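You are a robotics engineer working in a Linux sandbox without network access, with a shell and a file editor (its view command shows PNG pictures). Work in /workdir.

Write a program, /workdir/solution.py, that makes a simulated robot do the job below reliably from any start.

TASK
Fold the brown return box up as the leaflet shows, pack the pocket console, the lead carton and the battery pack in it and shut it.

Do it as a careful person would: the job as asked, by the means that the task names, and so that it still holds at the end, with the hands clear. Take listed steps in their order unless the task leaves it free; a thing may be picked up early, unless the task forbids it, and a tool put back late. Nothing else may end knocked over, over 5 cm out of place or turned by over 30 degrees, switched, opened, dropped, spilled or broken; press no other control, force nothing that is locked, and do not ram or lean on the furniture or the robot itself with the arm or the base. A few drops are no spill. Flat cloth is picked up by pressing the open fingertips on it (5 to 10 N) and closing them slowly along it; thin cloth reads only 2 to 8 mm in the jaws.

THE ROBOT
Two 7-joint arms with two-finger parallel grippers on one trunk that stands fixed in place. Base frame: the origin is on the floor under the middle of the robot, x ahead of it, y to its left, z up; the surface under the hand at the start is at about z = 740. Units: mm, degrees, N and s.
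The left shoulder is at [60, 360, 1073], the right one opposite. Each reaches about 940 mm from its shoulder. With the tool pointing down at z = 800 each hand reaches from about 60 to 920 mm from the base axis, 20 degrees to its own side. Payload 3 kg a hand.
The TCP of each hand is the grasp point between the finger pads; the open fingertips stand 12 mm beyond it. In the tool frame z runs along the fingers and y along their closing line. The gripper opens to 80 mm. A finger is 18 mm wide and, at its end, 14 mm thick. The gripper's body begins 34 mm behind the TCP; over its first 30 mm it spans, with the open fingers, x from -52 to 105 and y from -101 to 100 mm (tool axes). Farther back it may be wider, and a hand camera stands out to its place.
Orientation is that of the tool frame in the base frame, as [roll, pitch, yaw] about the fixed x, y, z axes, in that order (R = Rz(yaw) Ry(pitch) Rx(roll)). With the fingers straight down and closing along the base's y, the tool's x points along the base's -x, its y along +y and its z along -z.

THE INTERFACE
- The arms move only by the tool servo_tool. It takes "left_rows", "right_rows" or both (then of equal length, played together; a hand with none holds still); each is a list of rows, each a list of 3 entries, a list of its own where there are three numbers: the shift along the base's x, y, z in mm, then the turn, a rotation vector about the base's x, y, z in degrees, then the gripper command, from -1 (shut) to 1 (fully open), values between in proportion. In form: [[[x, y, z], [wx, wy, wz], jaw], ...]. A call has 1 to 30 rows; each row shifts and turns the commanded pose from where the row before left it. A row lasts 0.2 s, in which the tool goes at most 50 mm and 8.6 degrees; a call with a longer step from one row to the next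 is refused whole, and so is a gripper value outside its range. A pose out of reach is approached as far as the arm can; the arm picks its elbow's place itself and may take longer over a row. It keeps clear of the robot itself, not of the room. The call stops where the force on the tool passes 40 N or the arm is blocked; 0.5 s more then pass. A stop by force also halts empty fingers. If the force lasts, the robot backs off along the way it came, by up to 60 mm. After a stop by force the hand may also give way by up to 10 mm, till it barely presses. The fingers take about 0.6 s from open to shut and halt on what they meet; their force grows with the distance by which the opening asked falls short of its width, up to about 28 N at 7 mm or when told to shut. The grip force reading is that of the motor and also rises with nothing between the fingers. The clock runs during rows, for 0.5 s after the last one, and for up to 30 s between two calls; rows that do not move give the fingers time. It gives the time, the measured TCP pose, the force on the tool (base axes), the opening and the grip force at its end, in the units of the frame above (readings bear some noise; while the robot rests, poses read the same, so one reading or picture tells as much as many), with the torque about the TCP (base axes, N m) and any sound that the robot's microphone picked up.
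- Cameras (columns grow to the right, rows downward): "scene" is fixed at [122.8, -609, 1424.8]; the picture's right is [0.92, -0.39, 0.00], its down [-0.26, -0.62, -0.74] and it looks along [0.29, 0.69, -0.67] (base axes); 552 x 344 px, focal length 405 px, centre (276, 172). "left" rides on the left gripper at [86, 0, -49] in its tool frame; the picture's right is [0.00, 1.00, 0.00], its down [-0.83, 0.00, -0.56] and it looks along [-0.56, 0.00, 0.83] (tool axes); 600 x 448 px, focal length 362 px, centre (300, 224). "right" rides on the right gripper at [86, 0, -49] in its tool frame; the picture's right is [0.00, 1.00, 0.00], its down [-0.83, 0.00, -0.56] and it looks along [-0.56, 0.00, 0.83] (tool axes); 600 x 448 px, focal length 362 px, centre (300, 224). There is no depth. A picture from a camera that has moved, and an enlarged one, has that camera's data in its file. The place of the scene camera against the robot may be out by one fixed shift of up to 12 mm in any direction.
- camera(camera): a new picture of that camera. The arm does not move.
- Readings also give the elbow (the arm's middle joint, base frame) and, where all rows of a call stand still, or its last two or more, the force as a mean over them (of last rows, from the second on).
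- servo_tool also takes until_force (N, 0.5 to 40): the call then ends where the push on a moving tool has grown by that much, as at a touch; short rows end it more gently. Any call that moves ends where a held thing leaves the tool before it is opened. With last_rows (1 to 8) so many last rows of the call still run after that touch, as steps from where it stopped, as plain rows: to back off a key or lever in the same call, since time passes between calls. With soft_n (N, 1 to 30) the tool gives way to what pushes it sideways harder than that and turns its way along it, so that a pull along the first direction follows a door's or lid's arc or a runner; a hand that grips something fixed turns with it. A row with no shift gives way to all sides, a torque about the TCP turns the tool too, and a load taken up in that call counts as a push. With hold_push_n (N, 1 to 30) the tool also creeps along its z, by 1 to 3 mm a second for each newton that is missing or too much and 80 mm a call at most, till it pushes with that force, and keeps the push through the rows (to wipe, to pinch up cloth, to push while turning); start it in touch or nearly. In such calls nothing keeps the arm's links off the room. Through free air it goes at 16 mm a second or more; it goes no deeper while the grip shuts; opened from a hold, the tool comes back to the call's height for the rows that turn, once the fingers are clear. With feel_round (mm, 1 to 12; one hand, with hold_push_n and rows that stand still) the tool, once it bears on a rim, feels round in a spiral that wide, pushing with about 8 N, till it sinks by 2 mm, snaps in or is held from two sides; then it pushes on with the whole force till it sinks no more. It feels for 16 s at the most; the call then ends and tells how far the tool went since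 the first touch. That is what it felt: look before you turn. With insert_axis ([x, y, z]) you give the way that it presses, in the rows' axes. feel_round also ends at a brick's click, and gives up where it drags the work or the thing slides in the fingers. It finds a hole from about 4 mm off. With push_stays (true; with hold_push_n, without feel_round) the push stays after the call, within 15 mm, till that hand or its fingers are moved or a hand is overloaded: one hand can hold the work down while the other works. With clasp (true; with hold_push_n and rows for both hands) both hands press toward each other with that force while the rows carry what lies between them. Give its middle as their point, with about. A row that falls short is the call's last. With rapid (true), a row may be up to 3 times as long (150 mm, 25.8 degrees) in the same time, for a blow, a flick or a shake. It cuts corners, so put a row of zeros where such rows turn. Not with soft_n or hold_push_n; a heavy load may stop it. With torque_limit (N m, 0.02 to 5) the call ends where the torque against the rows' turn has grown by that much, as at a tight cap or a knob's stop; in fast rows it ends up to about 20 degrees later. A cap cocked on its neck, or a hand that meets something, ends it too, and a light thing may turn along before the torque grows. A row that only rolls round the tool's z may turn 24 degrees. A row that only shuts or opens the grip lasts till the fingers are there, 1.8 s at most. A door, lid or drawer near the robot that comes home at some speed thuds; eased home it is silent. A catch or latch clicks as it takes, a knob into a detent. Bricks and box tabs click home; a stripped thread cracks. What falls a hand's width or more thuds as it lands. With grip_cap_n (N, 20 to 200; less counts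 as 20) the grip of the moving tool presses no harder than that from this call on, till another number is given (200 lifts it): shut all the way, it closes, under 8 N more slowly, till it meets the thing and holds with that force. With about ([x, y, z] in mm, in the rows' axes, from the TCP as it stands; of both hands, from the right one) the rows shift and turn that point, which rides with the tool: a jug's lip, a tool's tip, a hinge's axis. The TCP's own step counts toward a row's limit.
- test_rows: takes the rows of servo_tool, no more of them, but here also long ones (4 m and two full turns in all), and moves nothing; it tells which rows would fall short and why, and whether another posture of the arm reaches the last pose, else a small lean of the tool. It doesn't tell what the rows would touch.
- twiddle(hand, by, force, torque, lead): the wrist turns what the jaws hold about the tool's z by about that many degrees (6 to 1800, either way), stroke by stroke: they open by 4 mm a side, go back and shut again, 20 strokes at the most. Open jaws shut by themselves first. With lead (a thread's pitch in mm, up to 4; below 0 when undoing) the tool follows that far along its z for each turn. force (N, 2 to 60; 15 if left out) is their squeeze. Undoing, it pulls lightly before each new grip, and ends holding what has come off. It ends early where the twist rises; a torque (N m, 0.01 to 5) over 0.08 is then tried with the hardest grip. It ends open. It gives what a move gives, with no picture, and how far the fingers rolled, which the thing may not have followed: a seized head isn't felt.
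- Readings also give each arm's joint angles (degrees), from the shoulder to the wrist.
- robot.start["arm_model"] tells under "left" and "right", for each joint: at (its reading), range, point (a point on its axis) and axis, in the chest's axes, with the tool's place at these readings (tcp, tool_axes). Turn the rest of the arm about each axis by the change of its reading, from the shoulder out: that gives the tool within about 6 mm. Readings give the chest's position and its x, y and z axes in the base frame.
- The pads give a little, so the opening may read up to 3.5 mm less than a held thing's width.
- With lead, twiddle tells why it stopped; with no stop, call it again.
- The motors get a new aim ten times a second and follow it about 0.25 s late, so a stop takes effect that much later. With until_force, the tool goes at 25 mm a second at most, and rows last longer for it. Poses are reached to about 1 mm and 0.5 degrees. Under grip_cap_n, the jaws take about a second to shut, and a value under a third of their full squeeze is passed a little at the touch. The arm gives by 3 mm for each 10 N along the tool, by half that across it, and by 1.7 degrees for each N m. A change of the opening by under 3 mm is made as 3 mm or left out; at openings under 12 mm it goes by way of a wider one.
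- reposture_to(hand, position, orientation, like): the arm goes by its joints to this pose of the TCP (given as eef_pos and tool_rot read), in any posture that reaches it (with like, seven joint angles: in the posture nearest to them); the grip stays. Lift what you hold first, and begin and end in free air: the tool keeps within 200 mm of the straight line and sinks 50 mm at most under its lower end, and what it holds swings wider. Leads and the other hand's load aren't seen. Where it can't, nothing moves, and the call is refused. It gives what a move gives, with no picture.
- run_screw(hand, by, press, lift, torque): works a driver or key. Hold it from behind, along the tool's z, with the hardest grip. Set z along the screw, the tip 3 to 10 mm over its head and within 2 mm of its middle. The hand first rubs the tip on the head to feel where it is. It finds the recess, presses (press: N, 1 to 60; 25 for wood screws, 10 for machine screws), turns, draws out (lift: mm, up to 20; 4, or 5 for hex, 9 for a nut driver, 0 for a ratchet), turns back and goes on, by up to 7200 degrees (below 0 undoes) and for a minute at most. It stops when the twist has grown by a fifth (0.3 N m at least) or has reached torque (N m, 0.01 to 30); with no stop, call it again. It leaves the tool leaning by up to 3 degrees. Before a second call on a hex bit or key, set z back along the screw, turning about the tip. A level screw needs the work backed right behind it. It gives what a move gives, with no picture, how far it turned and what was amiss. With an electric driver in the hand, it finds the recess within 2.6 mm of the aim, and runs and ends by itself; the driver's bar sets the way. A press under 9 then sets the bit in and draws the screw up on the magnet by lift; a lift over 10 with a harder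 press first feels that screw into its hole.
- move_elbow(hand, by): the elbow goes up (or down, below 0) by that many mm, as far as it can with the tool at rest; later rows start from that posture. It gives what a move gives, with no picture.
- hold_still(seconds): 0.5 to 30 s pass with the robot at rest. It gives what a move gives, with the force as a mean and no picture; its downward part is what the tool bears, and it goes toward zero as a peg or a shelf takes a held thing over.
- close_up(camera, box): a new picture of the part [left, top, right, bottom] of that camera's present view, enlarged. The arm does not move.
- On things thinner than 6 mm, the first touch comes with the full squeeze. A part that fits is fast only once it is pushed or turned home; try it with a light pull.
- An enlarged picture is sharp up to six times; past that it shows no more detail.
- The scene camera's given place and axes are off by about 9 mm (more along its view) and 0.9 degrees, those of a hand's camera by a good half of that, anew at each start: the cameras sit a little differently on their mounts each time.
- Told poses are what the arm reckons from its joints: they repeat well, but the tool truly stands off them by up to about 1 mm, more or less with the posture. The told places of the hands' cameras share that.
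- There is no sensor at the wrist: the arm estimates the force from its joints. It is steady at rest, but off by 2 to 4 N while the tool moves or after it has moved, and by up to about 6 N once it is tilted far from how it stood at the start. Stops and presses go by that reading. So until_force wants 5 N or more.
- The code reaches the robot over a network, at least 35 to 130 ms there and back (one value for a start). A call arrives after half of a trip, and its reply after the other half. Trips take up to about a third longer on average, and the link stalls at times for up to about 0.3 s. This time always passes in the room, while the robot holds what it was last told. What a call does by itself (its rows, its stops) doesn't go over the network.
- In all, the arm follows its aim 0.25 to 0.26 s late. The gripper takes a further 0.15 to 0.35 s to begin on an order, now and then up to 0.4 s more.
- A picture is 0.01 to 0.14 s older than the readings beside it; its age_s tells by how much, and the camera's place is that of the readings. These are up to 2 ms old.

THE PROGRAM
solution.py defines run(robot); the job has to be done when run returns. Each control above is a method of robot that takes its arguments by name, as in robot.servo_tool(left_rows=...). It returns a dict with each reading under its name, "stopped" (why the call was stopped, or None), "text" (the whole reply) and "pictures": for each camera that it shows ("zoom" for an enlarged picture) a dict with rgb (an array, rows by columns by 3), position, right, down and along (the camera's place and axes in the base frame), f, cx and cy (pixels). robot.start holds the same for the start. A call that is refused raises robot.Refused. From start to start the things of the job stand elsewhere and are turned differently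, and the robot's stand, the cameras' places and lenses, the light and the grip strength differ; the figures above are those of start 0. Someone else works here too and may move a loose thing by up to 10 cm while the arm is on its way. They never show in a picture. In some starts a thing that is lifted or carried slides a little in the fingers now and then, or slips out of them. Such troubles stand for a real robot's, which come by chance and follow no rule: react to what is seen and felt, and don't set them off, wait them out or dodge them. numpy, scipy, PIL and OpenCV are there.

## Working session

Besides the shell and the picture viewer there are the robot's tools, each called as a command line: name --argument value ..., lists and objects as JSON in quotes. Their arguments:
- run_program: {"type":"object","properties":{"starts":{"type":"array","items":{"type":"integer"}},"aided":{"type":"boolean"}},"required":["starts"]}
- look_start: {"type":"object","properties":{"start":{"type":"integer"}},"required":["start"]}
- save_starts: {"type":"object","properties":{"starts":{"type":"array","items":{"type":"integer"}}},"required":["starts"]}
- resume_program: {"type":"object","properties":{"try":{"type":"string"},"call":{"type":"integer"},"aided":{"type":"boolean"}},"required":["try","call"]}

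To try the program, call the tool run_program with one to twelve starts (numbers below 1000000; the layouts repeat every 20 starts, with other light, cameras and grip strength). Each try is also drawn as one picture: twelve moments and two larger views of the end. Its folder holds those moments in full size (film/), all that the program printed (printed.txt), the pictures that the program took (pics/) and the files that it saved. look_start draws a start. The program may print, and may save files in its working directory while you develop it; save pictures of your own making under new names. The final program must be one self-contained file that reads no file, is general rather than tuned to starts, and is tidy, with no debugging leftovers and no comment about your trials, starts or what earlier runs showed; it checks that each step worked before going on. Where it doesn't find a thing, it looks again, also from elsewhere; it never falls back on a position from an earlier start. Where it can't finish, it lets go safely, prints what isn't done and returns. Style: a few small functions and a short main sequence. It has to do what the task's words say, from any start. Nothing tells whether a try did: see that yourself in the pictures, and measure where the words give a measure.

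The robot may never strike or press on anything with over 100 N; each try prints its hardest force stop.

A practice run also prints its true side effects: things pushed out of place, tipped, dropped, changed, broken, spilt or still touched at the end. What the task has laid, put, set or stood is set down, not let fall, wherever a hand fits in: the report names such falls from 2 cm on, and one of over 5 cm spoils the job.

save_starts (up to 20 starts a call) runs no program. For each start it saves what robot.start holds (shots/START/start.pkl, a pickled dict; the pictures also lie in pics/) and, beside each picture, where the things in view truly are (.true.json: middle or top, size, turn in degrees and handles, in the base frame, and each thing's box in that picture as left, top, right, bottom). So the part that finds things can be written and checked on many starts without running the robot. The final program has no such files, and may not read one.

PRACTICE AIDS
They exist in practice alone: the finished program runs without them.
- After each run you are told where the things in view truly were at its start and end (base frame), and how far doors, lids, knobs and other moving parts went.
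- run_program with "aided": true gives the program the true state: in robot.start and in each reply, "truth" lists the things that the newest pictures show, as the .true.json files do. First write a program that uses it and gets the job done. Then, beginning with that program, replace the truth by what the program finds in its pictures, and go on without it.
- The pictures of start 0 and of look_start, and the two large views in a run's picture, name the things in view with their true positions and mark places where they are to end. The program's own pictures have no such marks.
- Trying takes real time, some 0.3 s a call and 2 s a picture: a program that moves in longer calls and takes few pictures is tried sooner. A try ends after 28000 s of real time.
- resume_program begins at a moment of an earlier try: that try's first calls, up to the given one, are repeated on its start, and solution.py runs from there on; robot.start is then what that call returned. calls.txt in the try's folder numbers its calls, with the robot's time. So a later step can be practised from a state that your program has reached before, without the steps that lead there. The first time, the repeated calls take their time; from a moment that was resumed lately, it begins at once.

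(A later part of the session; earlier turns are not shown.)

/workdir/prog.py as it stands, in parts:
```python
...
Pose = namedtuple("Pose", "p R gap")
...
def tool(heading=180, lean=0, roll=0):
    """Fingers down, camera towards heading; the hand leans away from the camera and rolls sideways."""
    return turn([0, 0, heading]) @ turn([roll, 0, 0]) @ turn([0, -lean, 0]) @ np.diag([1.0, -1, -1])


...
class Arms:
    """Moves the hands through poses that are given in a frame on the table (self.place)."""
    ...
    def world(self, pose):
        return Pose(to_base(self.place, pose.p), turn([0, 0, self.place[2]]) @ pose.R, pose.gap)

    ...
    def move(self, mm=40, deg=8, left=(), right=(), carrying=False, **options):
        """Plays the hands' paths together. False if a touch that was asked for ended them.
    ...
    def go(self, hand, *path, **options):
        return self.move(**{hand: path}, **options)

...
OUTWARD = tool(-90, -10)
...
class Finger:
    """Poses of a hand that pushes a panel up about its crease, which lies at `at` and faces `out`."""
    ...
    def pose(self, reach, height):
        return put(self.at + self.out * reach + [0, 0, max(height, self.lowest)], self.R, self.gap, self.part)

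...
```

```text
truly, parts that move: brown return box back wall turns from 90 (shut) to 0 (open) degrees: -0 at the start, -1.6 to 90.5 on the way, 87.6 at the end; brown return box lid turns from 90 (shut) to 0 (open) degrees: 0 at the start, -0.5 to 94 on the way, 94 at the end; brown return box left back ear turns from 90 (shut) to 0 (open) degrees: 0 at the start, -27.1 to 145.4 on the way, 89.6 at the end; brown return box left lid wing turns from 90 (shut) to 0 (open) degrees: 0 at the start, -0.1 to 158.2 on the way, 92.5 at the end; brown return box right back ear turns from 90 (shut) to 0 (open) degrees: 0 at the start, -54.6 to 145.3 on the way, 89.7 at the end; brown return box left side turns from 90 (shut) to 0 (open) degrees: 0 at the start, 0 to 147.5 on the way, 89.5 at the end; brown return box right lid wing turns from 90 (shut) to 0 (open) degrees: 0 at the start, 0 to 157.7 on the way, 89.4 at the end; brown return box right side turns from 90 (shut) to 0 (open) degrees: 0 at the start, 0 to 154 on the way, 89.5 at the end
The box is folded, packed and shut.

start 84: the program ran to its end; ended at 1019 s after 486 calls; force stops 0; side effects: none; picture: runs/141_start84/film.png
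truly, at the start (base frame, mm): brown return box middle [469.0, 257.0, 741.0], turned -19.0 degrees; pocket console middle [434.0, -202.0, 757.0], turned -15.0 degrees; brown return box inside top [469.0, 259.0, 743.0], turned -19.0 degrees; lead carton middle [462.0, -116.0, 758.0], turned -22.0 degrees; battery pack middle [489.0, -35.0, 756.0], turned -12.0 degrees; brown return box back wall middle [502.0, 354.0, 741.0], turned to -0.0 degrees (shut 90.0, open 0.0); brown return box left side middle [353.0, 297.0, 741.0], turned to 0.0 degrees (shut 90.0, open 0.0); brown return box left back ear middle [387.0, 393.0, 741.0], turned to 0.0 degrees (shut 90.0, open 0.0); brown return box front wall middle [435.0, 160.0, 741.0], turned to -0.0 degrees (shut 90.0, open 0.0); brown return box right side middle [584.0, 217.0, 741.0], turned to 0.0 degrees (shut 90.0, open 0.0); brown return box right back ear middle [617.0, 313.0, 741.0], turned to 0.0 degrees (shut 90.0, open 0.0); brown return box wall top middle [426.0, 133.0, 741.0], turned to -0.0 degrees (shut 90.0, open 0.0); brown return box lid middle [534.0, 445.0, 741.0], turned to 0.0 degrees (shut 90.0, open 0.0); brown return box left front ear middle [320.0, 200.0, 741.0], turned to -0.0 degrees (shut 90.0, open 0.0); brown return box left lid wing middle [430.0, 485.0, 741.0], turned to 0.0 degrees (shut 90.0, open 0.0); brown return box inner wall middle [416.0, 106.0, 741.0], turned to -0.0 degrees (shut 90.0, open 0.0)
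truly, at the end (base frame, mm): brown return box middle [444.0, 137.0, 741.0], turned 10.0 degrees; brown return box inside top [444.0, 139.0, 743.0], turned 10.0 degrees; brown return box wall top middle [457.0, 65.0, 793.0], turned to 82.7 degrees (shut 90.0, open 0.0); order board middle [459.0, -125.0, 744.0], turned -18.0 degrees; brown return box lid middle [443.0, 144.0, 790.0], turned to 94.1 degrees (shut 90.0, open 0.0); brown return box front wall middle [457.0, 62.0, 767.0], turned to 89.5 degrees (shut 90.0, open 0.0); brown return box inner wall middle [456.0, 69.0, 768.0], turned to 96.4 degrees (shut 90.0, open 0.0); brown return box lid flap middle [455.0, 73.0, 767.0], turned to 85.7 degrees (shut 90.0, open 0.0); brown return box back wall middle [430.0, 214.0, 767.0], turned to 87.6 degrees (shut 90.0, open 0.0); brown return box left lid wing middle [353.0, 126.0, 771.0], turned to 91.4 degrees (shut 90.0, open 0.0); brown return box right lid wing middle [534.0, 158.0, 771.0], turned to 89.4 degrees (shut 90.0, open 0.0); brown return box left side middle [349.0, 120.0, 767.0], turned to 89.5 degrees (shut 90.0, open 0.0); brown return box right side middle [539.0, 154.0, 767.0], turned to 89.5 degrees (shut 90.0, open 0.0); yellow cloth middle [749.0, -214.0, 766.0], its own corners [[750.0, -232.0, 741.0], [741.0, -108.0, 741.0], [727.0, -293.0, 755.0], [770.0, -327.0, 741.0]], 20% lying open; box leaflet middle [790.0, 293.0, 873.0], turned -87.0 degrees; red power lead middle [576.0, -424.0, 743.0]
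truly, parts that move: brown return box back wall turns from 90 (shut) to 0 (open) degrees: -0 at the start, -2.7 to 90.5 on the way, 87.6 at the end; brown return box left side turns from 90 (shut) to 0 (open) degrees: 0 at the start, 0 to 146.5 on the way, 89.5 at the end; brown return box left back ear turns from 90 (shut) to 0 (open) degrees: 0 at the start, -24.4 to 144.8 on the way, 89.6 at the end; brown return box front wall turns from 90 (shut) to 0 (open) degrees: -0 at the start, -0 to 90.6 on the way, 89.5 at the end; brown return box right side turns from 90 (shut) to 0 (open) degrees: 0 at the start, 0 to 154.3 on the way, 89.5 at the end; brown return box right back ear turns from 90 (shut) to 0 (open) degrees: 0 at the start, -55.2 to 143.5 on the way, 89.7 at the end; brown return box wall top turns from 90 (shut) to 0 (open) degrees: -0 at the start, -0.2 to 91.8 on the way, 82.7 at the end; brown return box lid turns from 90 (shut) to 0 (open) degrees: 0 at the start, -0.5 to 94.1 on the way, 94.1 at the end
Looking again: the right hand fell short
Looking again: the right hand fell short
The box is folded, packed and shut.

start 85: the program ran to its end; ended at 942 s after 447 calls; force stops 0; side effects: none; picture: runs/141_start85/film.png
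truly, at the start (base frame, mm): brown return box middle [469.0, 63.0, 741.0], turned -12.0 degrees; pocket console middle [431.0, -269.0, 757.0], turned -72.0 degrees; brown return box inside top [470.0, 65.0, 743.0], turned -12.0 degrees; lead carton middle [518.0, -245.0, 758.0], turned -79.0 degrees; battery pack middle [600.0, -223.0, 756.0], turned -69.0 degrees; order board middle [508.0, -248.0, 744.0], turned -75.0 degrees; box leaflet middle [797.0, 230.0, 873.0], turned -75.0 degrees; brown return box inner wall middle [436.0, -93.0, 741.0], turned to -0.0 degrees (shut 90.0, open 0.0); brown return box right back ear middle [610.0, 137.0, 741.0], turned to 0.0 degrees (shut 90.0, open 0.0); yellow cloth middle [749.0, -314.0, 766.0], its own corners [[750.0, -332.0, 741.0], [741.0, -208.0, 741.0], [727.0, -393.0, 755.0], [770.0, -427.0, 741.0]], 20% lying open; brown return box wall top middle [442.0, -65.0, 741.0], turned to -0.0 degrees (shut 90.0, open 0.0); brown return box right front ear middle [567.0, -63.0, 741.0], turned to -0.0 degrees (shut 90.0, open 0.0); red power lead middle [576.0, -524.0, 743.0]; brown return box right side middle [589.0, 38.0, 741.0], turned to 0.0 degrees (shut 90.0, open 0.0); brown return box right lid wing middle [621.0, 238.0, 741.0], turned to 0.0 degrees (shut 90.0, open 0.0); brown return box front wall middle [448.0, -37.0, 741.0], turned to -0.0 degrees (shut 90.0, open 0.0)
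truly, at the end (base frame, mm): brown return box middle [461.0, 66.0, 741.0], turned 6.0 degrees; brown return box inside top [461.0, 67.0, 743.0], turned 6.0 degrees; brown return box wall top middle [468.0, -8.0, 793.0], turned to 89.5 degrees (shut 90.0, open 0.0); brown return box lid middle [460.0, 73.0, 791.0], turned to 93.7 degrees (shut 90.0, open 0.0); brown return box front wall middle [468.0, -11.0, 767.0], turned to 89.4 degrees (shut 90.0, open 0.0); brown return box inner wall middle [468.0, -4.0, 767.0], turned to 89.7 degrees (shut 90.0, open 0.0); order board middle [508.0, -248.0, 744.0], turned -75.0 degrees; brown return box lid flap middle [467.0, 1.0, 768.0], turned to 86.0 degrees (shut 90.0, open 0.0); brown return box back wall middle [453.0, 143.0, 767.0], turned to 87.6 degrees (shut 90.0, open 0.0); brown return box left lid wing middle [369.0, 61.0, 771.0], turned to 91.2 degrees (shut 90.0, open 0.0); brown return box right lid wing middle [552.0, 79.0, 771.0], turned to 89.3 degrees (shut 90.0, open 0.0); brown return box left side middle [364.0, 56.0, 767.0], turned to 89.5 degrees (shut 90.0, open 0.0); brown return box right side middle [557.0, 75.0, 767.0], turned to 89.5 degrees (shut 90.0, open 0.0); yellow cloth middle [749.0, -314.0, 766.0], its own corners [[750.0, -332.0, 741.0], [741.0, -208.0, 741.0], [727.0, -393.0, 755.0], [770.0, -427.0, 741.0]], 20% lying open; box leaflet middle [797.0, 230.0, 873.0], turned -75.0 degrees
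truly, parts that move: brown return box inner wall turns from 90 (shut) to 0 (open) degrees: -0 at the start, -0 to 109.4 on the way, 89.7 at the end; brown return box right back ear turns from 90 (shut) to 0 (open) degrees: 0 at the start, -53.6 to 145.6 on the way, 89.5 at the end; brown return box wall top turns from 90 (shut) to 0 (open) degrees: -0 at the start, -0.1 to 92.8 on the way, 89.5 at the end; brown return box right front ear turns from 90 (shut) to 0 (open) degrees: -0 at the start, -53.6 to 144.8 on the way, 89.6 at the end; brown return box right side turns from 90 (shut) to 0 (open) degrees: 0 at the start, 0 to 153.3 on the way, 89.5 at the end; brown return box right lid wing turns from 90 (shut) to 0 (open) degrees: 0 at the start, 0 to 159.3 on the way, 89.3 at the end; brown return box front wall turns from 90 (shut) to 0 (open) degrees: -0 at the start, -0 to 90.5 on the way, 89.4 at the end; brown return box back wall turns from 90 (shut) to 0 (open) degrees: -0 at the start, -1.7 to 90.5 on the way, 87.6 at the end
The box is folded, packed and shut.

start 86: the program ran to its end; ended at 935 s after 452 calls; force stops 0; side effects: none; picture: runs/141_start86/film.png
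truly, at the start (base frame, mm): brown return box middle [492.0, 3.0, 741.0], turned 4.0 degrees; pocket console middle [436.0, -417.0, 757.0], turned 14.0 degrees; brown return box inside top [492.0, 5.0, 743.0], turned 4.0 degrees; lead carton middle [418.0, -329.0, 758.0], turned 7.0 degrees; battery pack middle [401.0, -245.0, 756.0], turned 17.0 degrees; order board middle [420.0, -339.0, 744.0], turned 11.0 degrees; brown return box right side middle [614.0, 12.0, 741.0], turned to 0.0 degrees (shut 90.0, open 0.0); brown return box right back ear middle [606.0, 113.0, 741.0], turned to 0.0 degrees (shut 90.0, open 0.0); brown return box right front ear middle [621.0, -90.0, 741.0], turned to -0.0 degrees (shut 90.0, open 0.0); brown return box back wall middle [485.0, 105.0, 741.0], turned to -0.0 degrees (shut 90.0, open 0.0); brown return box front wall middle [499.0, -99.0, 741.0], turned to -0.0 degrees (shut 90.0, open 0.0); brown return box wall top middle [501.0, -128.0, 741.0], turned to -0.0 degrees (shut 90.0, open 0.0); brown return box inner wall middle [503.0, -156.0, 741.0], turned to -0.0 degrees (shut 90.0, open 0.0); brown return box right lid wing middle [588.0, 213.0, 741.0], turned to 0.0 degrees (shut 90.0, open 0.0); brown return box left side middle [370.0, -6.0, 741.0], turned to 0.0 degrees (shut 90.0, open 0.0); brown return box lid middle [477.0, 202.0, 741.0], turned to 0.0 degrees (shut 90.0, open 0.0)
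truly, at the end (base frame, mm): brown return box inside top [496.0, 51.0, 743.0], turned 5.0 degrees; brown return box wall top middle [503.0, -23.0, 793.0], turned to 89.4 degrees (shut 90.0, open 0.0); brown return box lid middle [496.0, 57.0, 790.0], turned to 94.2 degrees (shut 90.0, open 0.0); brown return box front wall middle [504.0, -27.0, 767.0], turned to 89.4 degrees (shut 90.0, open 0.0); brown return box inner wall middle [503.0, -20.0, 767.0], turned to 89.8 degrees (shut 90.0, open 0.0); brown return box lid flap middle [503.0, -15.0, 767.0], turned to 85.5 degrees (shut 90.0, open 0.0); brown return box back wall middle [489.0, 127.0, 767.0], turned to 87.6 degrees (shut 90.0, open 0.0); brown return box left lid wing middle [405.0, 46.0, 771.0], turned to 90.9 degrees (shut 90.0, open 0.0); brown return box right lid wing middle [588.0, 63.0, 771.0], turned to 89.6 degrees (shut 90.0, open 0.0); brown return box left side middle [400.0, 41.0, 767.0], turned to 89.6 degrees (shut 90.0, open 0.0); brown return box right side middle [593.0, 59.0, 767.0], turned to 89.6 degrees (shut 90.0, open 0.0); order board middle [420.0, -339.0, 744.0], turned 12.0 degrees; box leaflet middle [874.0, 36.0, 873.0], turned -80.0 degrees; yellow cloth middle [799.0, -413.0, 766.0], its own corners [[800.0, -431.0, 741.0], [791.0, -308.0, 741.0], [777.0, -493.0, 755.0], [820.0, -527.0, 741.0]], 20% lying open
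truly, parts that move: brown return box right side turns from 90 (shut) to 0 (open) degrees: 0 at the start, 0 to 154 on the way, 89.6 at the end; brown return box right back ear turns from 90 (shut) to 0 (open) degrees: 0 at the start, -54.2 to 144.4 on the way, 89.6 at the end; brown return box right front ear turns from 90 (shut) to 0 (open) degrees: -0 at the start, -56.2 to 144.9 on the way, 89.6 at the end; brown return box back wall turns from 90 (shut) to 0 (open) degrees: -0 at the start, -1.7 to 90.5 on the way, 87.6 at the end; brown return box front wall turns from 90 (shut) to 0 (open) degrees: -0 at the start, -0.2 to 90.5 on the way, 89.4 at the end; brown return box wall top turns from 90 (shut) to 0 (open) degrees: -0 at the start, -0.1 to 92.5 on the way, 89.4 at the end; brown return box inner wall turns from 90 (shut) to 0 (open) degrees: -0 at the start, -0 to 109.2 on the way, 89.8 at the end; brown return box right lid wing turns from 90 (shut) to 0 (open) degrees: 0 at the start, 0 to 160.4 on the way, 89.6 at the end
The box is folded, packed and shut.

start 87: the program ran to its end; ended at 984 s after 477 calls; force stops 0; side effects: none; picture: runs/141_start87/film.png
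truly, at the start (base frame, mm): brown return box middle [567.0, 226.0, 741.0], turned 12.0 degrees; pocket console middle [650.0, -214.0, 757.0], turned 83.0 degrees; brown return box inside top [566.0, 228.0, 743.0], turned 12.0 degrees; lead carton middle [561.0, -198.0, 758.0], turned 76.0 degrees; battery pack middle [478.0, -183.0, 756.0], turned 86.0 degrees; brown return box right side middle [686.0, 251.0, 741.0], turned to 0.0 degrees (shut 90.0, open 0.0); brown return box right front ear middle [707.0, 150.0, 741.0], turned to -0.0 degrees (shut 90.0, open 0.0); brown return box right back ear middle [666.0, 350.0, 741.0], turned to 0.0 degrees (shut 90.0, open 0.0); order board middle [571.0, -200.0, 744.0], turned 80.0 degrees; brown return box front wall middle [587.0, 126.0, 741.0], turned to -0.0 degrees (shut 90.0, open 0.0); brown return box back wall middle [546.0, 326.0, 741.0], turned to -0.0 degrees (shut 90.0, open 0.0); brown return box wall top middle [593.0, 98.0, 741.0], turned to -0.0 degrees (shut 90.0, open 0.0); brown return box inner wall middle [599.0, 70.0, 741.0], turned to -0.0 degrees (shut 90.0, open 0.0); brown return box left side middle [447.0, 202.0, 741.0], turned to 0.0 degrees (shut 90.0, open 0.0); brown return box right lid wing middle [635.0, 447.0, 741.0], turned to 0.0 degrees (shut 90.0, open 0.0); brown return box lid middle [527.0, 421.0, 741.0], turned to 0.0 degrees (shut 90.0, open 0.0)
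truly, at the end (base frame, mm): brown return box middle [519.0, 114.0, 741.0], turned 6.0 degrees; brown return box wall top middle [526.0, 41.0, 793.0], turned to 89.6 degrees (shut 90.0, open 0.0); brown return box lid middle [518.0, 121.0, 791.0], turned to 93.5 degrees (shut 90.0, open 0.0); brown return box front wall middle [526.0, 38.0, 767.0], turned to 89.4 degrees (shut 90.0, open 0.0); brown return box inner wall middle [526.0, 45.0, 767.0], turned to 89.6 degrees (shut 90.0, open 0.0); order board middle [571.0, -200.0, 744.0], turned 80.0 degrees; brown return box lid flap middle [525.0, 49.0, 769.0], turned to 86.2 degrees (shut 90.0, open 0.0); brown return box back wall middle [511.0, 192.0, 767.0], turned to 87.6 degrees (shut 90.0, open 0.0); brown return box left lid wing middle [427.0, 109.0, 772.0], turned to 92.0 degrees (shut 90.0, open 0.0); brown return box right lid wing middle [610.0, 128.0, 772.0], turned to 89.4 degrees (shut 90.0, open 0.0); brown return box left side middle [422.0, 105.0, 767.0], turned to 89.4 degrees (shut 90.0, open 0.0); brown return box right side middle [615.0, 124.0, 767.0], turned to 89.4 degrees (shut 90.0, open 0.0)
truly, parts that move: brown return box right side turns from 90 (shut) to 0 (open) degrees: 0 at the start, 0 to 154.1 on the way, 89.4 at the end; brown return box right front ear turns from 90 (shut) to 0 (open) degrees: -0 at the start, -56.7 to 144.9 on the way, 89.6 at the end; brown return box right back ear turns from 90 (shut) to 0 (open) degrees: 0 at the start, -54.8 to 145 on the way, 89.5 at the end; brown return box front wall turns from 90 (shut) to 0 (open) degrees: -0 at the start, -0.1 to 90.6 on the way, 89.4 at the end; brown return box back wall turns from 90 (shut) to 0 (open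) degrees: -0 at the start, -1.7 to 90.5 on the way, 87.6 at the end; brown return box wall top turns from 90 (shut) to 0 (open) degrees: -0 at the start, -0.1 to 92 on the way, 89.6 at the end; brown return box inner wall turns from 90 (shut) to 0 (open) degrees: -0 at the start, -0 to 109.5 on the way, 89.6 at the end; brown return box left side turns from 90 (shut) to 0 (open) degrees: 0 at the start, 0 to 147 on the way, 89.4 at the end
Looking again: the right hand fell short
The box is folded, packed and shut.

start 88: the program ran to its end; ended at 1009 s after 494 calls; force stops 1, the hardest at 40 N; side effects: none; picture: runs/141_start88/film.png
truly, at the start (base frame, mm): brown return box middle [416.0, 185.0, 741.0], turned 17.0 degrees; pocket console middle [579.0, -198.0, 757.0], turned 12.0 degrees; brown return box inside top [415.0, 186.0, 743.0], turned 17.0 degrees; lead carton middle [565.0, -109.0, 758.0], turned 5.0 degrees; battery pack middle [551.0, -25.0, 756.0], turned 15.0 degrees; brown return box right back ear middle [503.0, 318.0, 741.0], turned to 0.0 degrees (shut 90.0, open 0.0); brown return box right side middle [533.0, 220.0, 741.0], turned to 0.0 degrees (shut 90.0, open 0.0); brown return box back wall middle [386.0, 283.0, 741.0], turned to -0.0 degrees (shut 90.0, open 0.0); brown return box right lid wing middle [464.0, 411.0, 741.0], turned to 0.0 degrees (shut 90.0, open 0.0); order board middle [566.0, -119.0, 744.0], turned 9.0 degrees; brown return box right front ear middle [562.0, 122.0, 741.0], turned to -0.0 degrees (shut 90.0, open 0.0); brown return box lid middle [358.0, 375.0, 741.0], turned to -0.0 degrees (shut 90.0, open 0.0); brown return box front wall middle [446.0, 87.0, 741.0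], turned to -0.0 degrees (shut 90.0, open 0.0); box leaflet middle [840.0, 252.0, 873.0], turned -76.0 degrees; brown return box inner wall middle [462.0, 32.0, 741.0], turned to -0.0 degrees (shut 90.0, open 0.0); brown return box wall top middle [454.0, 59.0, 741.0], turned to -0.0 degrees (shut 90.0, open 0.0)
truly, at the end (base frame, mm): brown return box middle [439.0, 155.0, 741.0], turned 6.0 degrees; brown return box wall top middle [447.0, 82.0, 793.0], turned to 86.0 degrees (shut 90.0, open 0.0); brown return box lid middle [439.0, 162.0, 791.0], turned to 93.8 degrees (shut 90.0, open 0.0); brown return box front wall middle [447.0, 78.0, 767.0], turned to 89.4 degrees (shut 90.0, open 0.0); brown return box inner wall middle [446.0, 85.0, 768.0], turned to 93.2 degrees (shut 90.0, open 0.0); brown return box lid flap middle [446.0, 90.0, 768.0], turned to 86.0 degrees (shut 90.0, open 0.0); order board middle [566.0, -119.0, 744.0], turned 9.0 degrees; brown return box back wall middle [431.0, 232.0, 767.0], turned to 87.6 degrees (shut 90.0, open 0.0); brown return box left lid wing middle [348.0, 150.0, 771.0], turned to 92.3 degrees (shut 90.0, open 0.0); brown return box right lid wing middle [531.0, 169.0, 771.0], turned to 89.4 degrees (shut 90.0, open 0.0); brown return box left side middle [343.0, 145.0, 767.0], turned to 89.5 degrees (shut 90.0, open 0.0); brown return box right side middle [535.0, 165.0, 767.0], turned to 89.5 degrees (shut 90.0, open 0.0); yellow cloth middle [749.0, -214.0, 766.0], its own corners [[750.0, -232.0, 741.0], [741.0, -108.0, 741.0], [727.0, -293.0, 755.0], [770.0, -327.0, 741.0]], 20% lying open
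truly, parts that move: brown return box right back ear turns from 90 (shut) to 0 (open) degrees: 0 at the start, -55.1 to 144.4 on the way, 89.6 at the end; brown return box right side turns from 90 (shut) to 0 (open) degrees: 0 at the start, 0 to 154.3 on the way, 89.5 at the end; brown return box back wall turns from 90 (shut) to 0 (open) degrees: -0 at the start, -1.8 to 90.5 on the way, 87.6 at the end; brown return box right lid wing turns from 90 (shut) to 0 (open) degrees: 0 at the start, 0 to 159.1 on the way, 89.4 at the end; brown return box right front ear turns from 90 (shut) to 0 (open) degrees: -0 at the start, -57.4 to 144.8 on the way, 89.6 at the end; brown return box lid turns from 90 (shut) to 0 (open) degrees: -0 at the start, -0.6 to 93.8 on the way, 93.8 at the end; brown return box front wall turns from 90 (shut) to 0 (open) degrees: -0 at the start, -0.3 to 90.5 on the way, 89.4 at the end; brown return box inner wall turns from 90 (shut) to 0 (open) degrees: -0 at the start, -0 to 109.7 on the way, 93.2 at the end
Looking again: a move was stopped: stopped in row 8 (right hand): the held thing left the tool; the commanded pose is now the measured one
The box is folded, packed and shut.

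start 89: the program ran to its end; ended at 863 s after 430 calls; force stops 0; side effects: none; picture: runs/141_start89/film.png
truly, at the start (base frame, mm): brown return box middle [435.0, 158.0, 741.0], turned 14.0 degrees; pocket console middle [562.0, -93.0, 757.0], turned 165.0 degrees; brown return box inside top [435.0, 160.0, 743.0], turned 14.0 degrees; lead carton middle [534.0, -179.0, 758.0], turned 158.0 degrees; battery pack middle [508.0, -260.0, 756.0], turned 168.0 degrees; brown return box right side middle [554.0, 188.0, 741.0], turned to -0.0 degrees (shut 90.0, open 0.0); brown return box right front ear middle [579.0, 89.0, 741.0], turned to -0.0 degrees (shut 90.0, open 0.0); brown return box right back ear middle [529.0, 287.0, 741.0], turned to 0.0 degrees (shut 90.0, open 0.0); order board middle [537.0, -170.0, 744.0], turned 162.0 degrees; box leaflet middle [866.0, 178.0, 873.0], turned -86.0 degrees; brown return box front wall middle [461.0, 59.0, 741.0], turned to -0.0 degrees (shut 90.0, open 0.0); brown return box back wall middle [410.0, 258.0, 741.0], turned to -0.0 degrees (shut 90.0, open 0.0); brown return box right lid wing middle [494.0, 382.0, 741.0], turned to 0.0 degrees (shut 90.0, open 0.0); brown return box wall top middle [468.0, 31.0, 741.0], turned to -0.0 degrees (shut 90.0, open 0.0); brown return box inner wall middle [475.0, 4.0, 741.0], turned to 0.0 degrees (shut 90.0, open 0.0); red power lead middle [627.0, -474.0, 743.0]
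truly, at the end (base frame, mm): brown return box middle [429.0, 156.0, 741.0], turned 4.0 degrees; pocket console middle [562.0, -93.0, 757.0], turned 165.0 degrees; brown return box inside top [429.0, 158.0, 743.0], turned 4.0 degrees; lead carton middle [534.0, -179.0, 758.0], turned 158.0 degrees; battery pack middle [508.0, -260.0, 756.0], turned 168.0 degrees; brown return box wall top middle [434.0, 83.0, 793.0], turned to 88.4 degrees (shut 90.0, open 0.0); brown return box lid flap middle [410.0, 431.0, 790.0], turned to 57.9 degrees (shut 90.0, open 0.0); brown return box front wall middle [434.0, 79.0, 767.0], turned to 89.4 degrees (shut 90.0, open 0.0); brown return box inner wall middle [434.0, 87.0, 768.0], turned to 90.8 degrees (shut 90.0, open 0.0); brown return box left front ear middle [367.0, 78.0, 767.0], turned to 89.6 degrees (shut 90.0, open 0.0); brown return box right lid wing middle [507.0, 360.0, 777.0], turned to 89.6 degrees (shut 90.0, open 0.0); brown return box lid middle [415.0, 354.0, 758.0], turned to 6.4 degrees (shut 90.0, open 0.0); brown return box left lid wing middle [307.0, 347.0, 769.0], turned to 32.9 degrees (shut 90.0, open 0.0); brown return box left side middle [333.0, 149.0, 767.0], turned to 89.5 degrees (shut 90.0, open 0.0); brown return box right side middle [526.0, 163.0, 767.0], turned to 89.3 degrees (shut 90.0, open 0.0); brown return box left back ear middle [356.0, 228.0, 767.0], turned to 83.6 degrees (shut 90.0, open 0.0)
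truly, parts that move: brown return box right side turns from 90 (shut) to 0 (open) degrees: -0 at the start, -0 to 154 on the way, 89.3 at the end; brown return box right front ear turns from 90 (shut) to 0 (open) degrees: -0 at the start, -56.4 to 144.7 on the way, 89.6 at the end; brown return box right back ear turns from 90 (shut) to 0 (open) degrees: 0 at the start, -55.5 to 145.2 on the way, 83.8 at the end; brown return box front wall turns from 90 (shut) to 0 (open) degrees: -0 at the start, -0 to 90.6 on the way, 89.4 at the end; brown return box back wall turns from 90 (shut) to 0 (open) degrees: -0 at the start, -1.7 to 4.3 on the way, 3.9 at the end; brown return box right lid wing turns from 90 (shut) to 0 (open) degrees: 0 at the start, 0 to 158.1 on the way, 89.6 at the end; brown return box wall top turns from 90 (shut) to 0 (open) degrees: -0 at the start, -0.1 to 93.3 on the way, 88.4 at the end; brown return box inner wall turns from 90 (shut) to 0 (open) degrees: 0 at the start, 0 to 109.4 on the way, 90.8 at the end
Looking again: the right hand fell short
Looking again: the right hand fell short
Looking again: the right hand fell short
Looking again: the right hand fell short
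Looking again: the right hand fell short
Looking again: the right hand fell short
Stopped: the panels do not stay upright. Not done: fold the wings, raise the lid, pack the console, the carton and the battery, shut the lid

start 90: the program ran to its end; ended at 966 s after 450 calls; force stops 1, the hardest at 52 N; side effects: none; picture: runs/141_start90/film.png
truly, at the start (base frame, mm): brown return box middle [516.0, 75.0, 741.0], turned -23.0 degrees; pocket console middle [592.0, -257.0, 757.0], turned 128.0 degrees; brown return box inside top [517.0, 77.0, 743.0], turned -23.0 degrees; lead carton middle [518.0, -309.0, 758.0], turned 121.0 degrees; battery pack middle [448.0, -357.0, 756.0], turned 131.0 degrees; brown return box right side middle [629.0, 27.0, 741.0], turned to 0.0 degrees (shut 90.0, open 0.0); brown return box right back ear middle [668.0, 121.0, 741.0], turned to 0.0 degrees (shut 90.0, open 0.0); box leaflet middle [887.0, 43.0, 873.0], turned -91.0 degrees; order board middle [526.0, -303.0, 744.0], turned 125.0 degrees; brown return box right front ear middle [589.0, -67.0, 741.0], turned to -0.0 degrees (shut 90.0, open 0.0); brown return box back wall middle [556.0, 169.0, 741.0], turned to -0.0 degrees (shut 90.0, open 0.0); brown return box front wall middle [476.0, -19.0, 741.0], turned to -0.0 degrees (shut 90.0, open 0.0); brown return box right lid wing middle [698.0, 218.0, 741.0], turned to 0.0 degrees (shut 90.0, open 0.0); brown return box wall top middle [465.0, -46.0, 741.0], turned to -0.0 degrees (shut 90.0, open 0.0); brown return box inner wall middle [454.0, -72.0, 741.0], turned to -0.0 degrees (shut 90.0, open 0.0); brown return box lid middle [594.0, 259.0, 741.0], turned to 0.0 degrees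 (shut 90.0, open 0.0)
truly, at the end (base frame, mm): brown return box middle [529.0, 69.0, 741.0], turned 6.0 degrees; brown return box inside top [528.0, 70.0, 743.0], turned 6.0 degrees; brown return box wall top middle [537.0, -5.0, 793.0], turned to 85.2 degrees (shut 90.0, open 0.0); brown return box lid middle [528.0, 76.0, 791.0], turned to 93.7 degrees (shut 90.0, open 0.0); brown return box front wall middle [537.0, -8.0, 767.0], turned to 89.5 degrees (shut 90.0, open 0.0); brown return box inner wall middle [536.0, -1.0, 768.0], turned to 93.9 degrees (shut 90.0, open 0.0); brown return box lid flap middle [536.0, 4.0, 768.0], turned to 86.0 degrees (shut 90.0, open 0.0); brown return box back wall middle [520.0, 146.0, 767.0], turned to 87.6 degrees (shut 90.0, open 0.0); brown return box left lid wing middle [437.0, 63.0, 771.0], turned to 91.0 degrees (shut 90.0, open 0.0); brown return box right lid wing middle [620.0, 83.0, 771.0], turned to 89.0 degrees (shut 90.0, open 0.0); order board middle [526.0, -303.0, 744.0], turned 125.0 degrees; brown return box left side middle [432.0, 58.0, 767.0], turned to 89.5 degrees (shut 90.0, open 0.0); brown return box right side middle [625.0, 79.0, 767.0], turned to 89.5 degrees (shut 90.0, open 0.0); box leaflet middle [887.0, 43.0, 873.0], turned -91.0 degrees; yellow cloth middle [799.0, -413.0, 766.0], its own corners [[800.0, -431.0, 741.0], [791.0, -308.0, 741.0], [777.0, -493.0, 755.0], [820.0, -527.0, 741.0]], 20% lying open
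truly, parts that move: brown return box right side turns from 90 (shut) to 0 (open) degrees: 0 at the start, 0 to 154.1 on the way, 89.5 at the end; brown return box right back ear turns from 90 (shut) to 0 (open) degrees: 0 at the start, -55.4 to 145.6 on the way, 89.6 at the end; brown return box right front ear turns from 90 (shut) to 0 (open) degrees: -0 at the start, -56.7 to 145 on the way, 89.6 at the end; brown return box back wall turns from 90 (shut) to 0 (open) degrees: -0 at the start, -1.6 to 90.5 on the way, 87.6 at the end; brown return box front wall turns from 90 (shut) to 0 (open) degrees: -0 at the start, -0.3 to 90.6 on the way, 89.5 at the end; brown return box right lid wing turns from 90 (shut) to 0 (open) degrees: 0 at the start, 0 to 156.9 on the way, 89 at the end; brown return box wall top turns from 90 (shut) to 0 (open) degrees: -0 at the start, -0.1 to 93.7 on the way, 85.2 at the end; brown return box inner wall turns from 90 (shut) to 0 (open) degrees: -0 at the start, -0 to 104.7 on the way, 93.9 at the end
The box is folded, packed and shut.
```

```bash
cd /workdir && cmp prog.py solution.py && for s in 89 84 87; do echo "== $s"; grep camera runs/141_start$s/calls.txt | awk 'NR%1==0{printf "%s ",$1}'; echo; done; sed -n '245,340p' runs/141_start89/calls.txt | awk '{printf "%s:%.1f%s ",$1,$2-p,($4=="servo_tool"?"":"["$4"]"); p=$2}'; echo; grep -h -A1 SHORT runs/13[05]*/log.txt | cut -c1-260 | head -20
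```

```text
== 89
3 4 8 9 12 14 16 20 21 28 29 36 37 56 57 77 78 94 95 112 113 116 117 135 136 139 140 159 160 176 177 222 223 233 234 259 260 274 275 290 291 305 306 320 321 335 336 356 357 381 382 404 405 418 419 
== 84
3 4 8 9 12 14 16 20 21 29 30 50 51 71 72 88 89 105 106 109 110 131 132 135 136 155 156 170 171 212 213 221 222 246 247 270 271 296 297 318 319 333 334 349 350 368 369 390 391 396 397 400 403 414 415 418 421 433 434 438 441 453 454 483 484 
== 87
3 4 7 8 11 14 16 20 21 28 29 32 33 40 41 61 62 84 85 103 104 122 123 126 127 147 148 151 152 171 172 189 190 235 236 245 246 268 269 290 291 314 315 336 337 354 355 389 390 394 395 399 402 412 413 415 419 430 431 433 436 446 447 476 477 
245:498.0 246:5.0 247:1.4 248:6.1 249:3.9 250:4.6[hold_still] 251:1.4 252:1.3 253:3.4 254:2.0 255:1.0[move_elbow] 256:0.8 257:4.7[reposture_to] 258:1.3[reposture_to] 259:0.1[camera] 260:0.1[camera] 261:1.4 262:5.5 263:1.4 264:3.2 265:2.6 266:1.3 267:1.8 268:2.5 269:0.8 270:3.8 271:1.8 272:1.6[move_elbow] 273:0.8[reposture_to] 274:0.1[camera] 275:0.1[camera] 276:6.2 277:1.4 278:0.7 279:3.2 280:2.6 281:2.0 282:2.5 283:2.7 284:0.8 285:3.9 286:1.8 287:1.4[move_elbow] 288:1.6 289:0.8[reposture_to] 290:0.0[camera] 291:0.1[camera] 292:6.3 293:1.3 294:0.8 295:3.2 296:2.5 297:1.3 298:2.1 299:2.7 300:0.8 301:3.8 302:1.8 303:1.8[move_elbow] 304:1.7[reposture_to] 305:0.1[camera] 306:0.1[camera] 307:6.2 308:1.3 309:0.8 310:3.2 311:2.6 312:1.4 313:1.7 314:2.8 315:0.7 316:3.8 317:1.8 318:1.5[move_elbow] 319:1.1[reposture_to] 320:0.1[camera] 321:0.1[camera] 322:6.2 323:1.4 324:0.8 325:3.4 326:2.6 327:1.2 328:2.1 329:2.7 330:0.8 331:3.8 332:1.7 333:1.3[move_elbow] 334:0.8[reposture_to] 335:0.1[camera] 336:0.1[camera] 337:6.3 338:1.3 339:0.8 340:3.6 
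 #260 right SHORT (row 14: the arm would meet the robot's body; short by 14.0 mm and 0.0 degrees) <pry_up:722/catch_edge:709>
 J (-11,22,3,145,54,23,34) (52,59,28,80,-32,39,-4) E (254,394,1333) (220,-93,1172) P (466,411,757) (261,364,782)
--
 #261 right SHORT (row 6: the arm would meet the other arm; short by 15.0 mm and 0.0 degrees) <let_go:1262/rise:295>
 J (-11,22,3,145,54,23,34) (40,58,46,82,-46,49,2) E (254,394,1333) (250,-122,1191) P (466,411,757) (261,364,856)
--
 #278 right SHORT (row 14: the arm would meet the robot's body; short by 9.0 mm and 0.0 degrees) <pry_up:722/catch_edge:709>
 J (-8,23,0,144,55,24,32) (53,60,27,80,-30,38,-4) E (256,388,1333) (217,-90,1169) P (468,411,757) (261,366,778)
--
 #279 right SHORT (row 7: the arm would meet the other arm; short by 12.0 mm and 0.0 degrees) <let_go:1262/rise:295>
 J (-8,23,0,144,55,24,32) (40,58,46,81,-45,50,3) E (256,388,1333) (249,-122,1191) P (468,411,757) (262,366,861)
```

View /workdir/runs/141_start89/film.png

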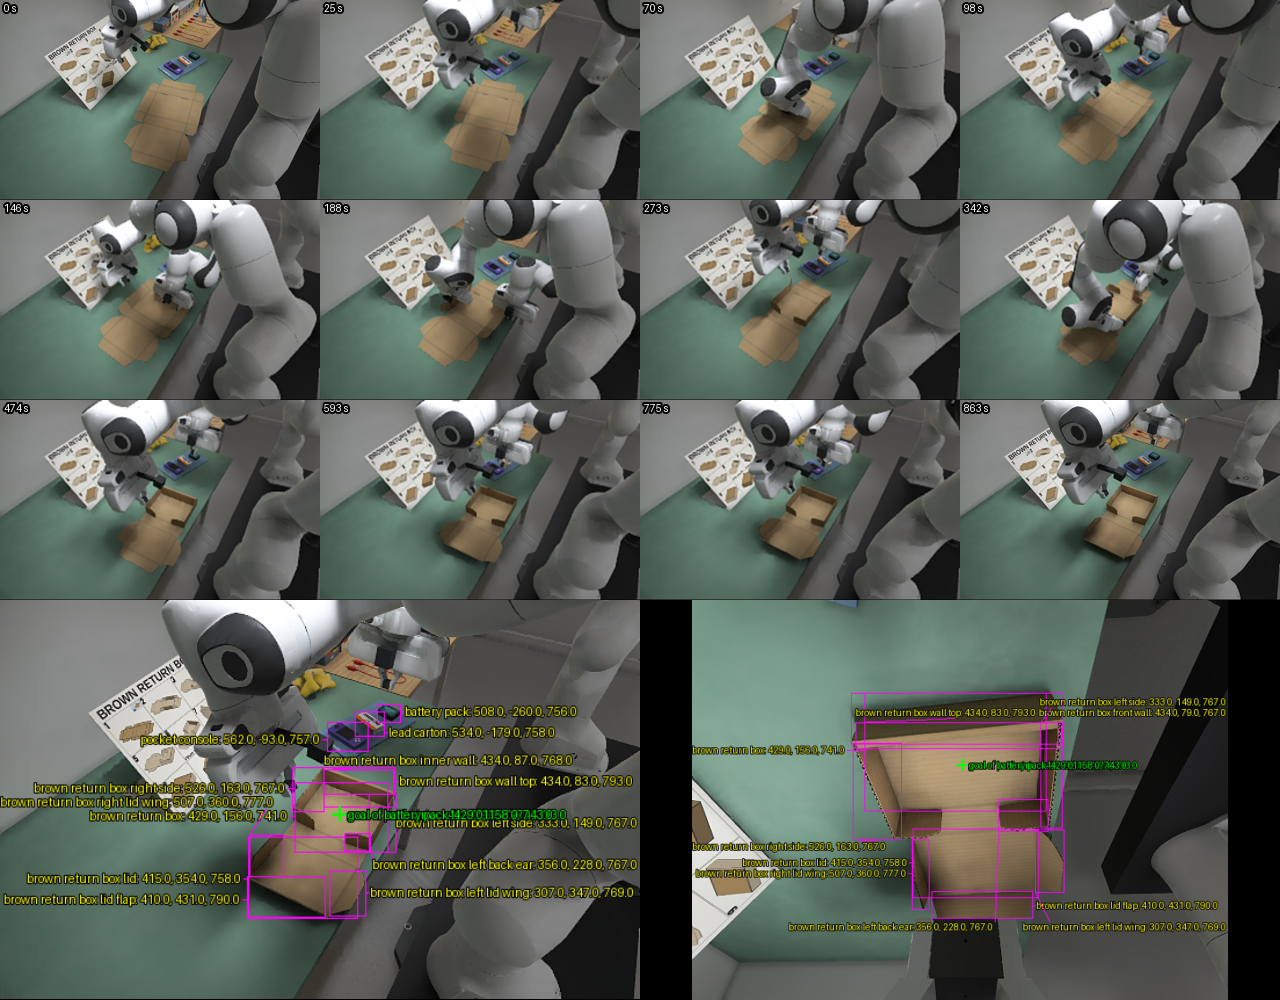

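```bash
cd /workdir && cat tmp/t_room.py; cat > tmp/peek4.py <<'E'
import sys; sys.path.insert(0,'/workdir')
import pickle, numpy as np, prog, re
from prog import *
def run(robot):
    arms=Arms(robot)
    arms.move(left=[Pose(np.array([520,520,300.]),tool(),0)],right=[Pose(np.array([450,0,230.]),tool(),0)])
    arms.go('right',Pose(np.array([380,200,130.]),OUTWARD,0))
    f=Finger("right",(-91.5,187),180,44,OUTWARD,(9,-14,12))
    print('tcp',f.pose(52,15).p,f.pose(55,15).p)
    for yaw in (-4,4,10):
      for y in (40,100,130,160,190):
        out=[]
        for x in (405,415,425,435,445,455):
            arms.place=np.array([x,y,yaw*1.])
            keep=dict(arms.aim)
            path=[f.pose(55,80),f.pose(55,15),f.pose(52,0)]
            rows=arms.rows('right',[arms.world(p) for p in path]); arms.aim=keep
            t=robot.test_rows(right_rows=rows)['text']
            p=arms.world(path[1]).p
            m=re.findall(r'short by ([\d.]+)',t)
            out.append(f"{np.linalg.norm(p[:2]-(60,360)):.0f}:{'/'.join(m) or 'ok'}")
        print(yaw,y,*out)
        if y==160 and yaw==4: print(t[:200])
E
cp tmp/peek4.py solution.py
```

```text
import sys,glob,pickle,types; sys.path.insert(0,'/workdir')
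import prog; from prog import *
import importlib.util
sp=importlib.util.spec_from_file_location('old','/workdir/tmp/good_119.py'); old=importlib.util.module_from_spec(sp); sp.loader.exec_module(old)
places = np.mgrid[380:660:6, -40:300:6, -15:13:3].reshape(3, -1).T.astype(float)
seen={}
for d in sorted(glob.glob('/workdir/runs/1[01]*/job5.pkl')): seen[int(d.split('start')[1].split('/')[0])%20]=d
for k,d in sorted(seen.items()):
    S=pickle.load(open(d,'rb')); job=Job.__new__(Job); job.room=S['room']; st=S['start']
    job.arms=types.SimpleNamespace(shoulders={h:np.add(st['arm_model'][h]['point'][0],st['chest position']) for h in HANDS}); out=[]
    nr=dict(LID_NEEDS,right=LID_NEEDS['right'][1:])
    for needs in (old.LID_NEEDS,LID_NEEDS,nr):
        m=margins(job,needs,places); merit=np.minimum(m,16)-.6*abs(places[:,2]-3)-.03*np.linalg.norm(places[:,:2]-place_of(S['box'])[:2],axis=1); i=merit.argmax()
        out.append(f'{places[i].astype(int)} m{m[i]:.0f}')
    print(k,*out,sep=' | ')
```

run_program --starts '[9]' --aided true

```text
start 9: the program ran to its end; ended at 16 s after 92 calls; force stops 0; side effects: none; picture: runs/142_start9/film.png
truly, at the start (base frame, mm): brown return box middle [436.0, 158.0, 741.0], turned 14.0 degrees; pocket console middle [562.0, -94.0, 757.0], turned 165.0 degrees; brown return box inside top [435.0, 160.0, 743.0], turned 14.0 degrees; lead carton middle [534.0, -179.0, 758.0], turned 158.0 degrees; battery pack middle [507.0, -260.0, 756.0], turned 168.0 degrees; yellow cloth middle [799.0, -264.0, 766.0], its own corners [[800.0, -282.0, 741.0], [791.0, -158.0, 741.0], [777.0, -343.0, 755.0], [820.0, -377.0, 741.0]], 20% lying open; order board middle [537.0, -170.0, 744.0], turned 162.0 degrees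; red power lead middle [626.0, -474.0, 743.0]; red power plug middle [740.0, -450.0, 746.0], turned -90.0 degrees; brown return box right side middle [554.0, 188.0, 741.0], turned to -0.0 degrees (shut 90.0, open 0.0); red power plug middle [740.0, -498.0, 746.0], turned -90.0 degrees; brown return box right back ear middle [529.0, 287.0, 741.0], turned to 0.0 degrees (shut 90.0, open 0.0); brown return box back wall middle [411.0, 257.0, 741.0], turned to -0.0 degrees (shut 90.0, open 0.0); brown return box right front ear middle [579.0, 89.0, 741.0], turned to -0.0 degrees (shut 90.0, open 0.0); brown return box front wall middle [461.0, 59.0, 741.0], turned to -0.0 degrees (shut 90.0, open 0.0); brown return box wall top middle [468.0, 31.0, 741.0], turned to -0.0 degrees (shut 90.0, open 0.0)
truly, at the end (base frame, mm): brown return box middle [436.0, 158.0, 741.0], turned 14.0 degrees; pocket console middle [562.0, -94.0, 757.0], turned 165.0 degrees; brown return box inside top [435.0, 160.0, 743.0], turned 14.0 degrees; brown return box back wall middle [411.0, 257.0, 741.0], turned to -0.0 degrees (shut 90.0, open 0.0); brown return box left back ear middle [292.0, 227.0, 741.0], turned to 0.0 degrees (shut 90.0, open 0.0); brown return box left side middle [317.0, 128.0, 741.0], turned to -0.0 degrees (shut 90.0, open 0.0); brown return box lid middle [387.0, 351.0, 741.0], turned to -0.0 degrees (shut 90.0, open 0.0); brown return box front wall middle [461.0, 59.0, 741.0], turned to -0.0 degrees (shut 90.0, open 0.0); brown return box left lid wing middle [278.0, 327.0, 741.0], turned to 0.0 degrees (shut 90.0, open 0.0); brown return box right back ear middle [529.0, 287.0, 741.0], turned to 0.0 degrees (shut 90.0, open 0.0); brown return box right side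 middle [554.0, 188.0, 741.0], turned to -0.0 degrees (shut 90.0, open 0.0); brown return box left front ear middle [342.0, 29.0, 741.0], turned to -0.0 degrees (shut 90.0, open 0.0); brown return box wall top middle [468.0, 31.0, 741.0], turned to -0.0 degrees (shut 90.0, open 0.0); brown return box right lid wing middle [494.0, 382.0, 741.0], turned to 0.0 degrees (shut 90.0, open 0.0); brown return box inner wall middle [475.0, 4.0, 741.0], turned to 0.0 degrees (shut 90.0, open 0.0); brown return box right front ear middle [579.0, 89.0, 741.0], turned to -0.0 degrees (shut 90.0, open 0.0)
truly, parts that move: brown return box right side turns from 90 (shut) to 0 (open) degrees: -0 at the start, -0 to -0 on the way, -0 at the end; brown return box right back ear turns from 90 (shut) to 0 (open) degrees: 0 at the start, 0 to 0 on the way, 0 at the end; brown return box back wall turns from 90 (shut) to 0 (open) degrees: -0 at the start, -0 to -0 on the way, -0 at the end; brown return box right front ear turns from 90 (shut) to 0 (open) degrees: -0 at the start, -0 to -0 on the way, -0 at the end; brown return box front wall turns from 90 (shut) to 0 (open) degrees: -0 at the start, -0 to -0 on the way, -0 at the end; brown return box wall top turns from 90 (shut) to 0 (open) degrees: -0 at the start, -0 to -0 on the way, -0 at the end; brown return box inner wall turns from 90 (shut) to 0 (open) degrees: 0 at the start, 0 to 0 on the way, 0 at the end; brown return box left front ear turns from 90 (shut) to 0 (open) degrees: -0 at the start, -0 to -0 on the way, -0 at the end
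tcp [-157.5         193.77949165   28.38052664] [-160.5         193.77949165   28.38052664]
-4 40 230:ok 238:ok 247:ok 256:ok 265:ok 274:ok
-4 100 206:ok 216:ok 225:ok 235:ok 245:ok 255:ok
-4 130 200:16.0 210:ok 220:ok 230:ok 240:ok 250:ok
-4 160 198:27.0 208:ok 218:ok 228:ok 238:ok 248:ok
-4 190 201:7.0 211:ok 221:ok 231:ok 241:ok 251:ok
4 40 220:ok 228:ok 236:ok 244:ok 252:ok 261:ok
4 100 188:ok 197:ok 207:ok 216:ok 225:ok 235:ok
4 130 178:51.0 188:34.0 197:ok 207:ok 217:ok 226:ok
4 160 172:65.0 182:53.0 192:37.0 202:ok 212:ok 222:ok
every row is in reach
4 190 172:12.0 182:57.0 192:39.0 202:ok 212:ok 222:ok
10 40 219:ok 227:ok 234:ok 241:ok 249:ok 257:ok
10 100 181:ok 190:ok 199:ok 207:ok 216:ok 225:ok
10 130 167:41.0 177:22.0 186:ok 195:ok 205:ok 214:ok
10 160 158:5.0 167:62.0 177:49.0 187:30.0 197:ok 207:ok
10 190 153:19.0 163:8.0 173:62.0 183:49.0 193:28.0 203:ok
```

```bash
cd /workdir && cp prog.py solution.py
```

```text
(no output)
```

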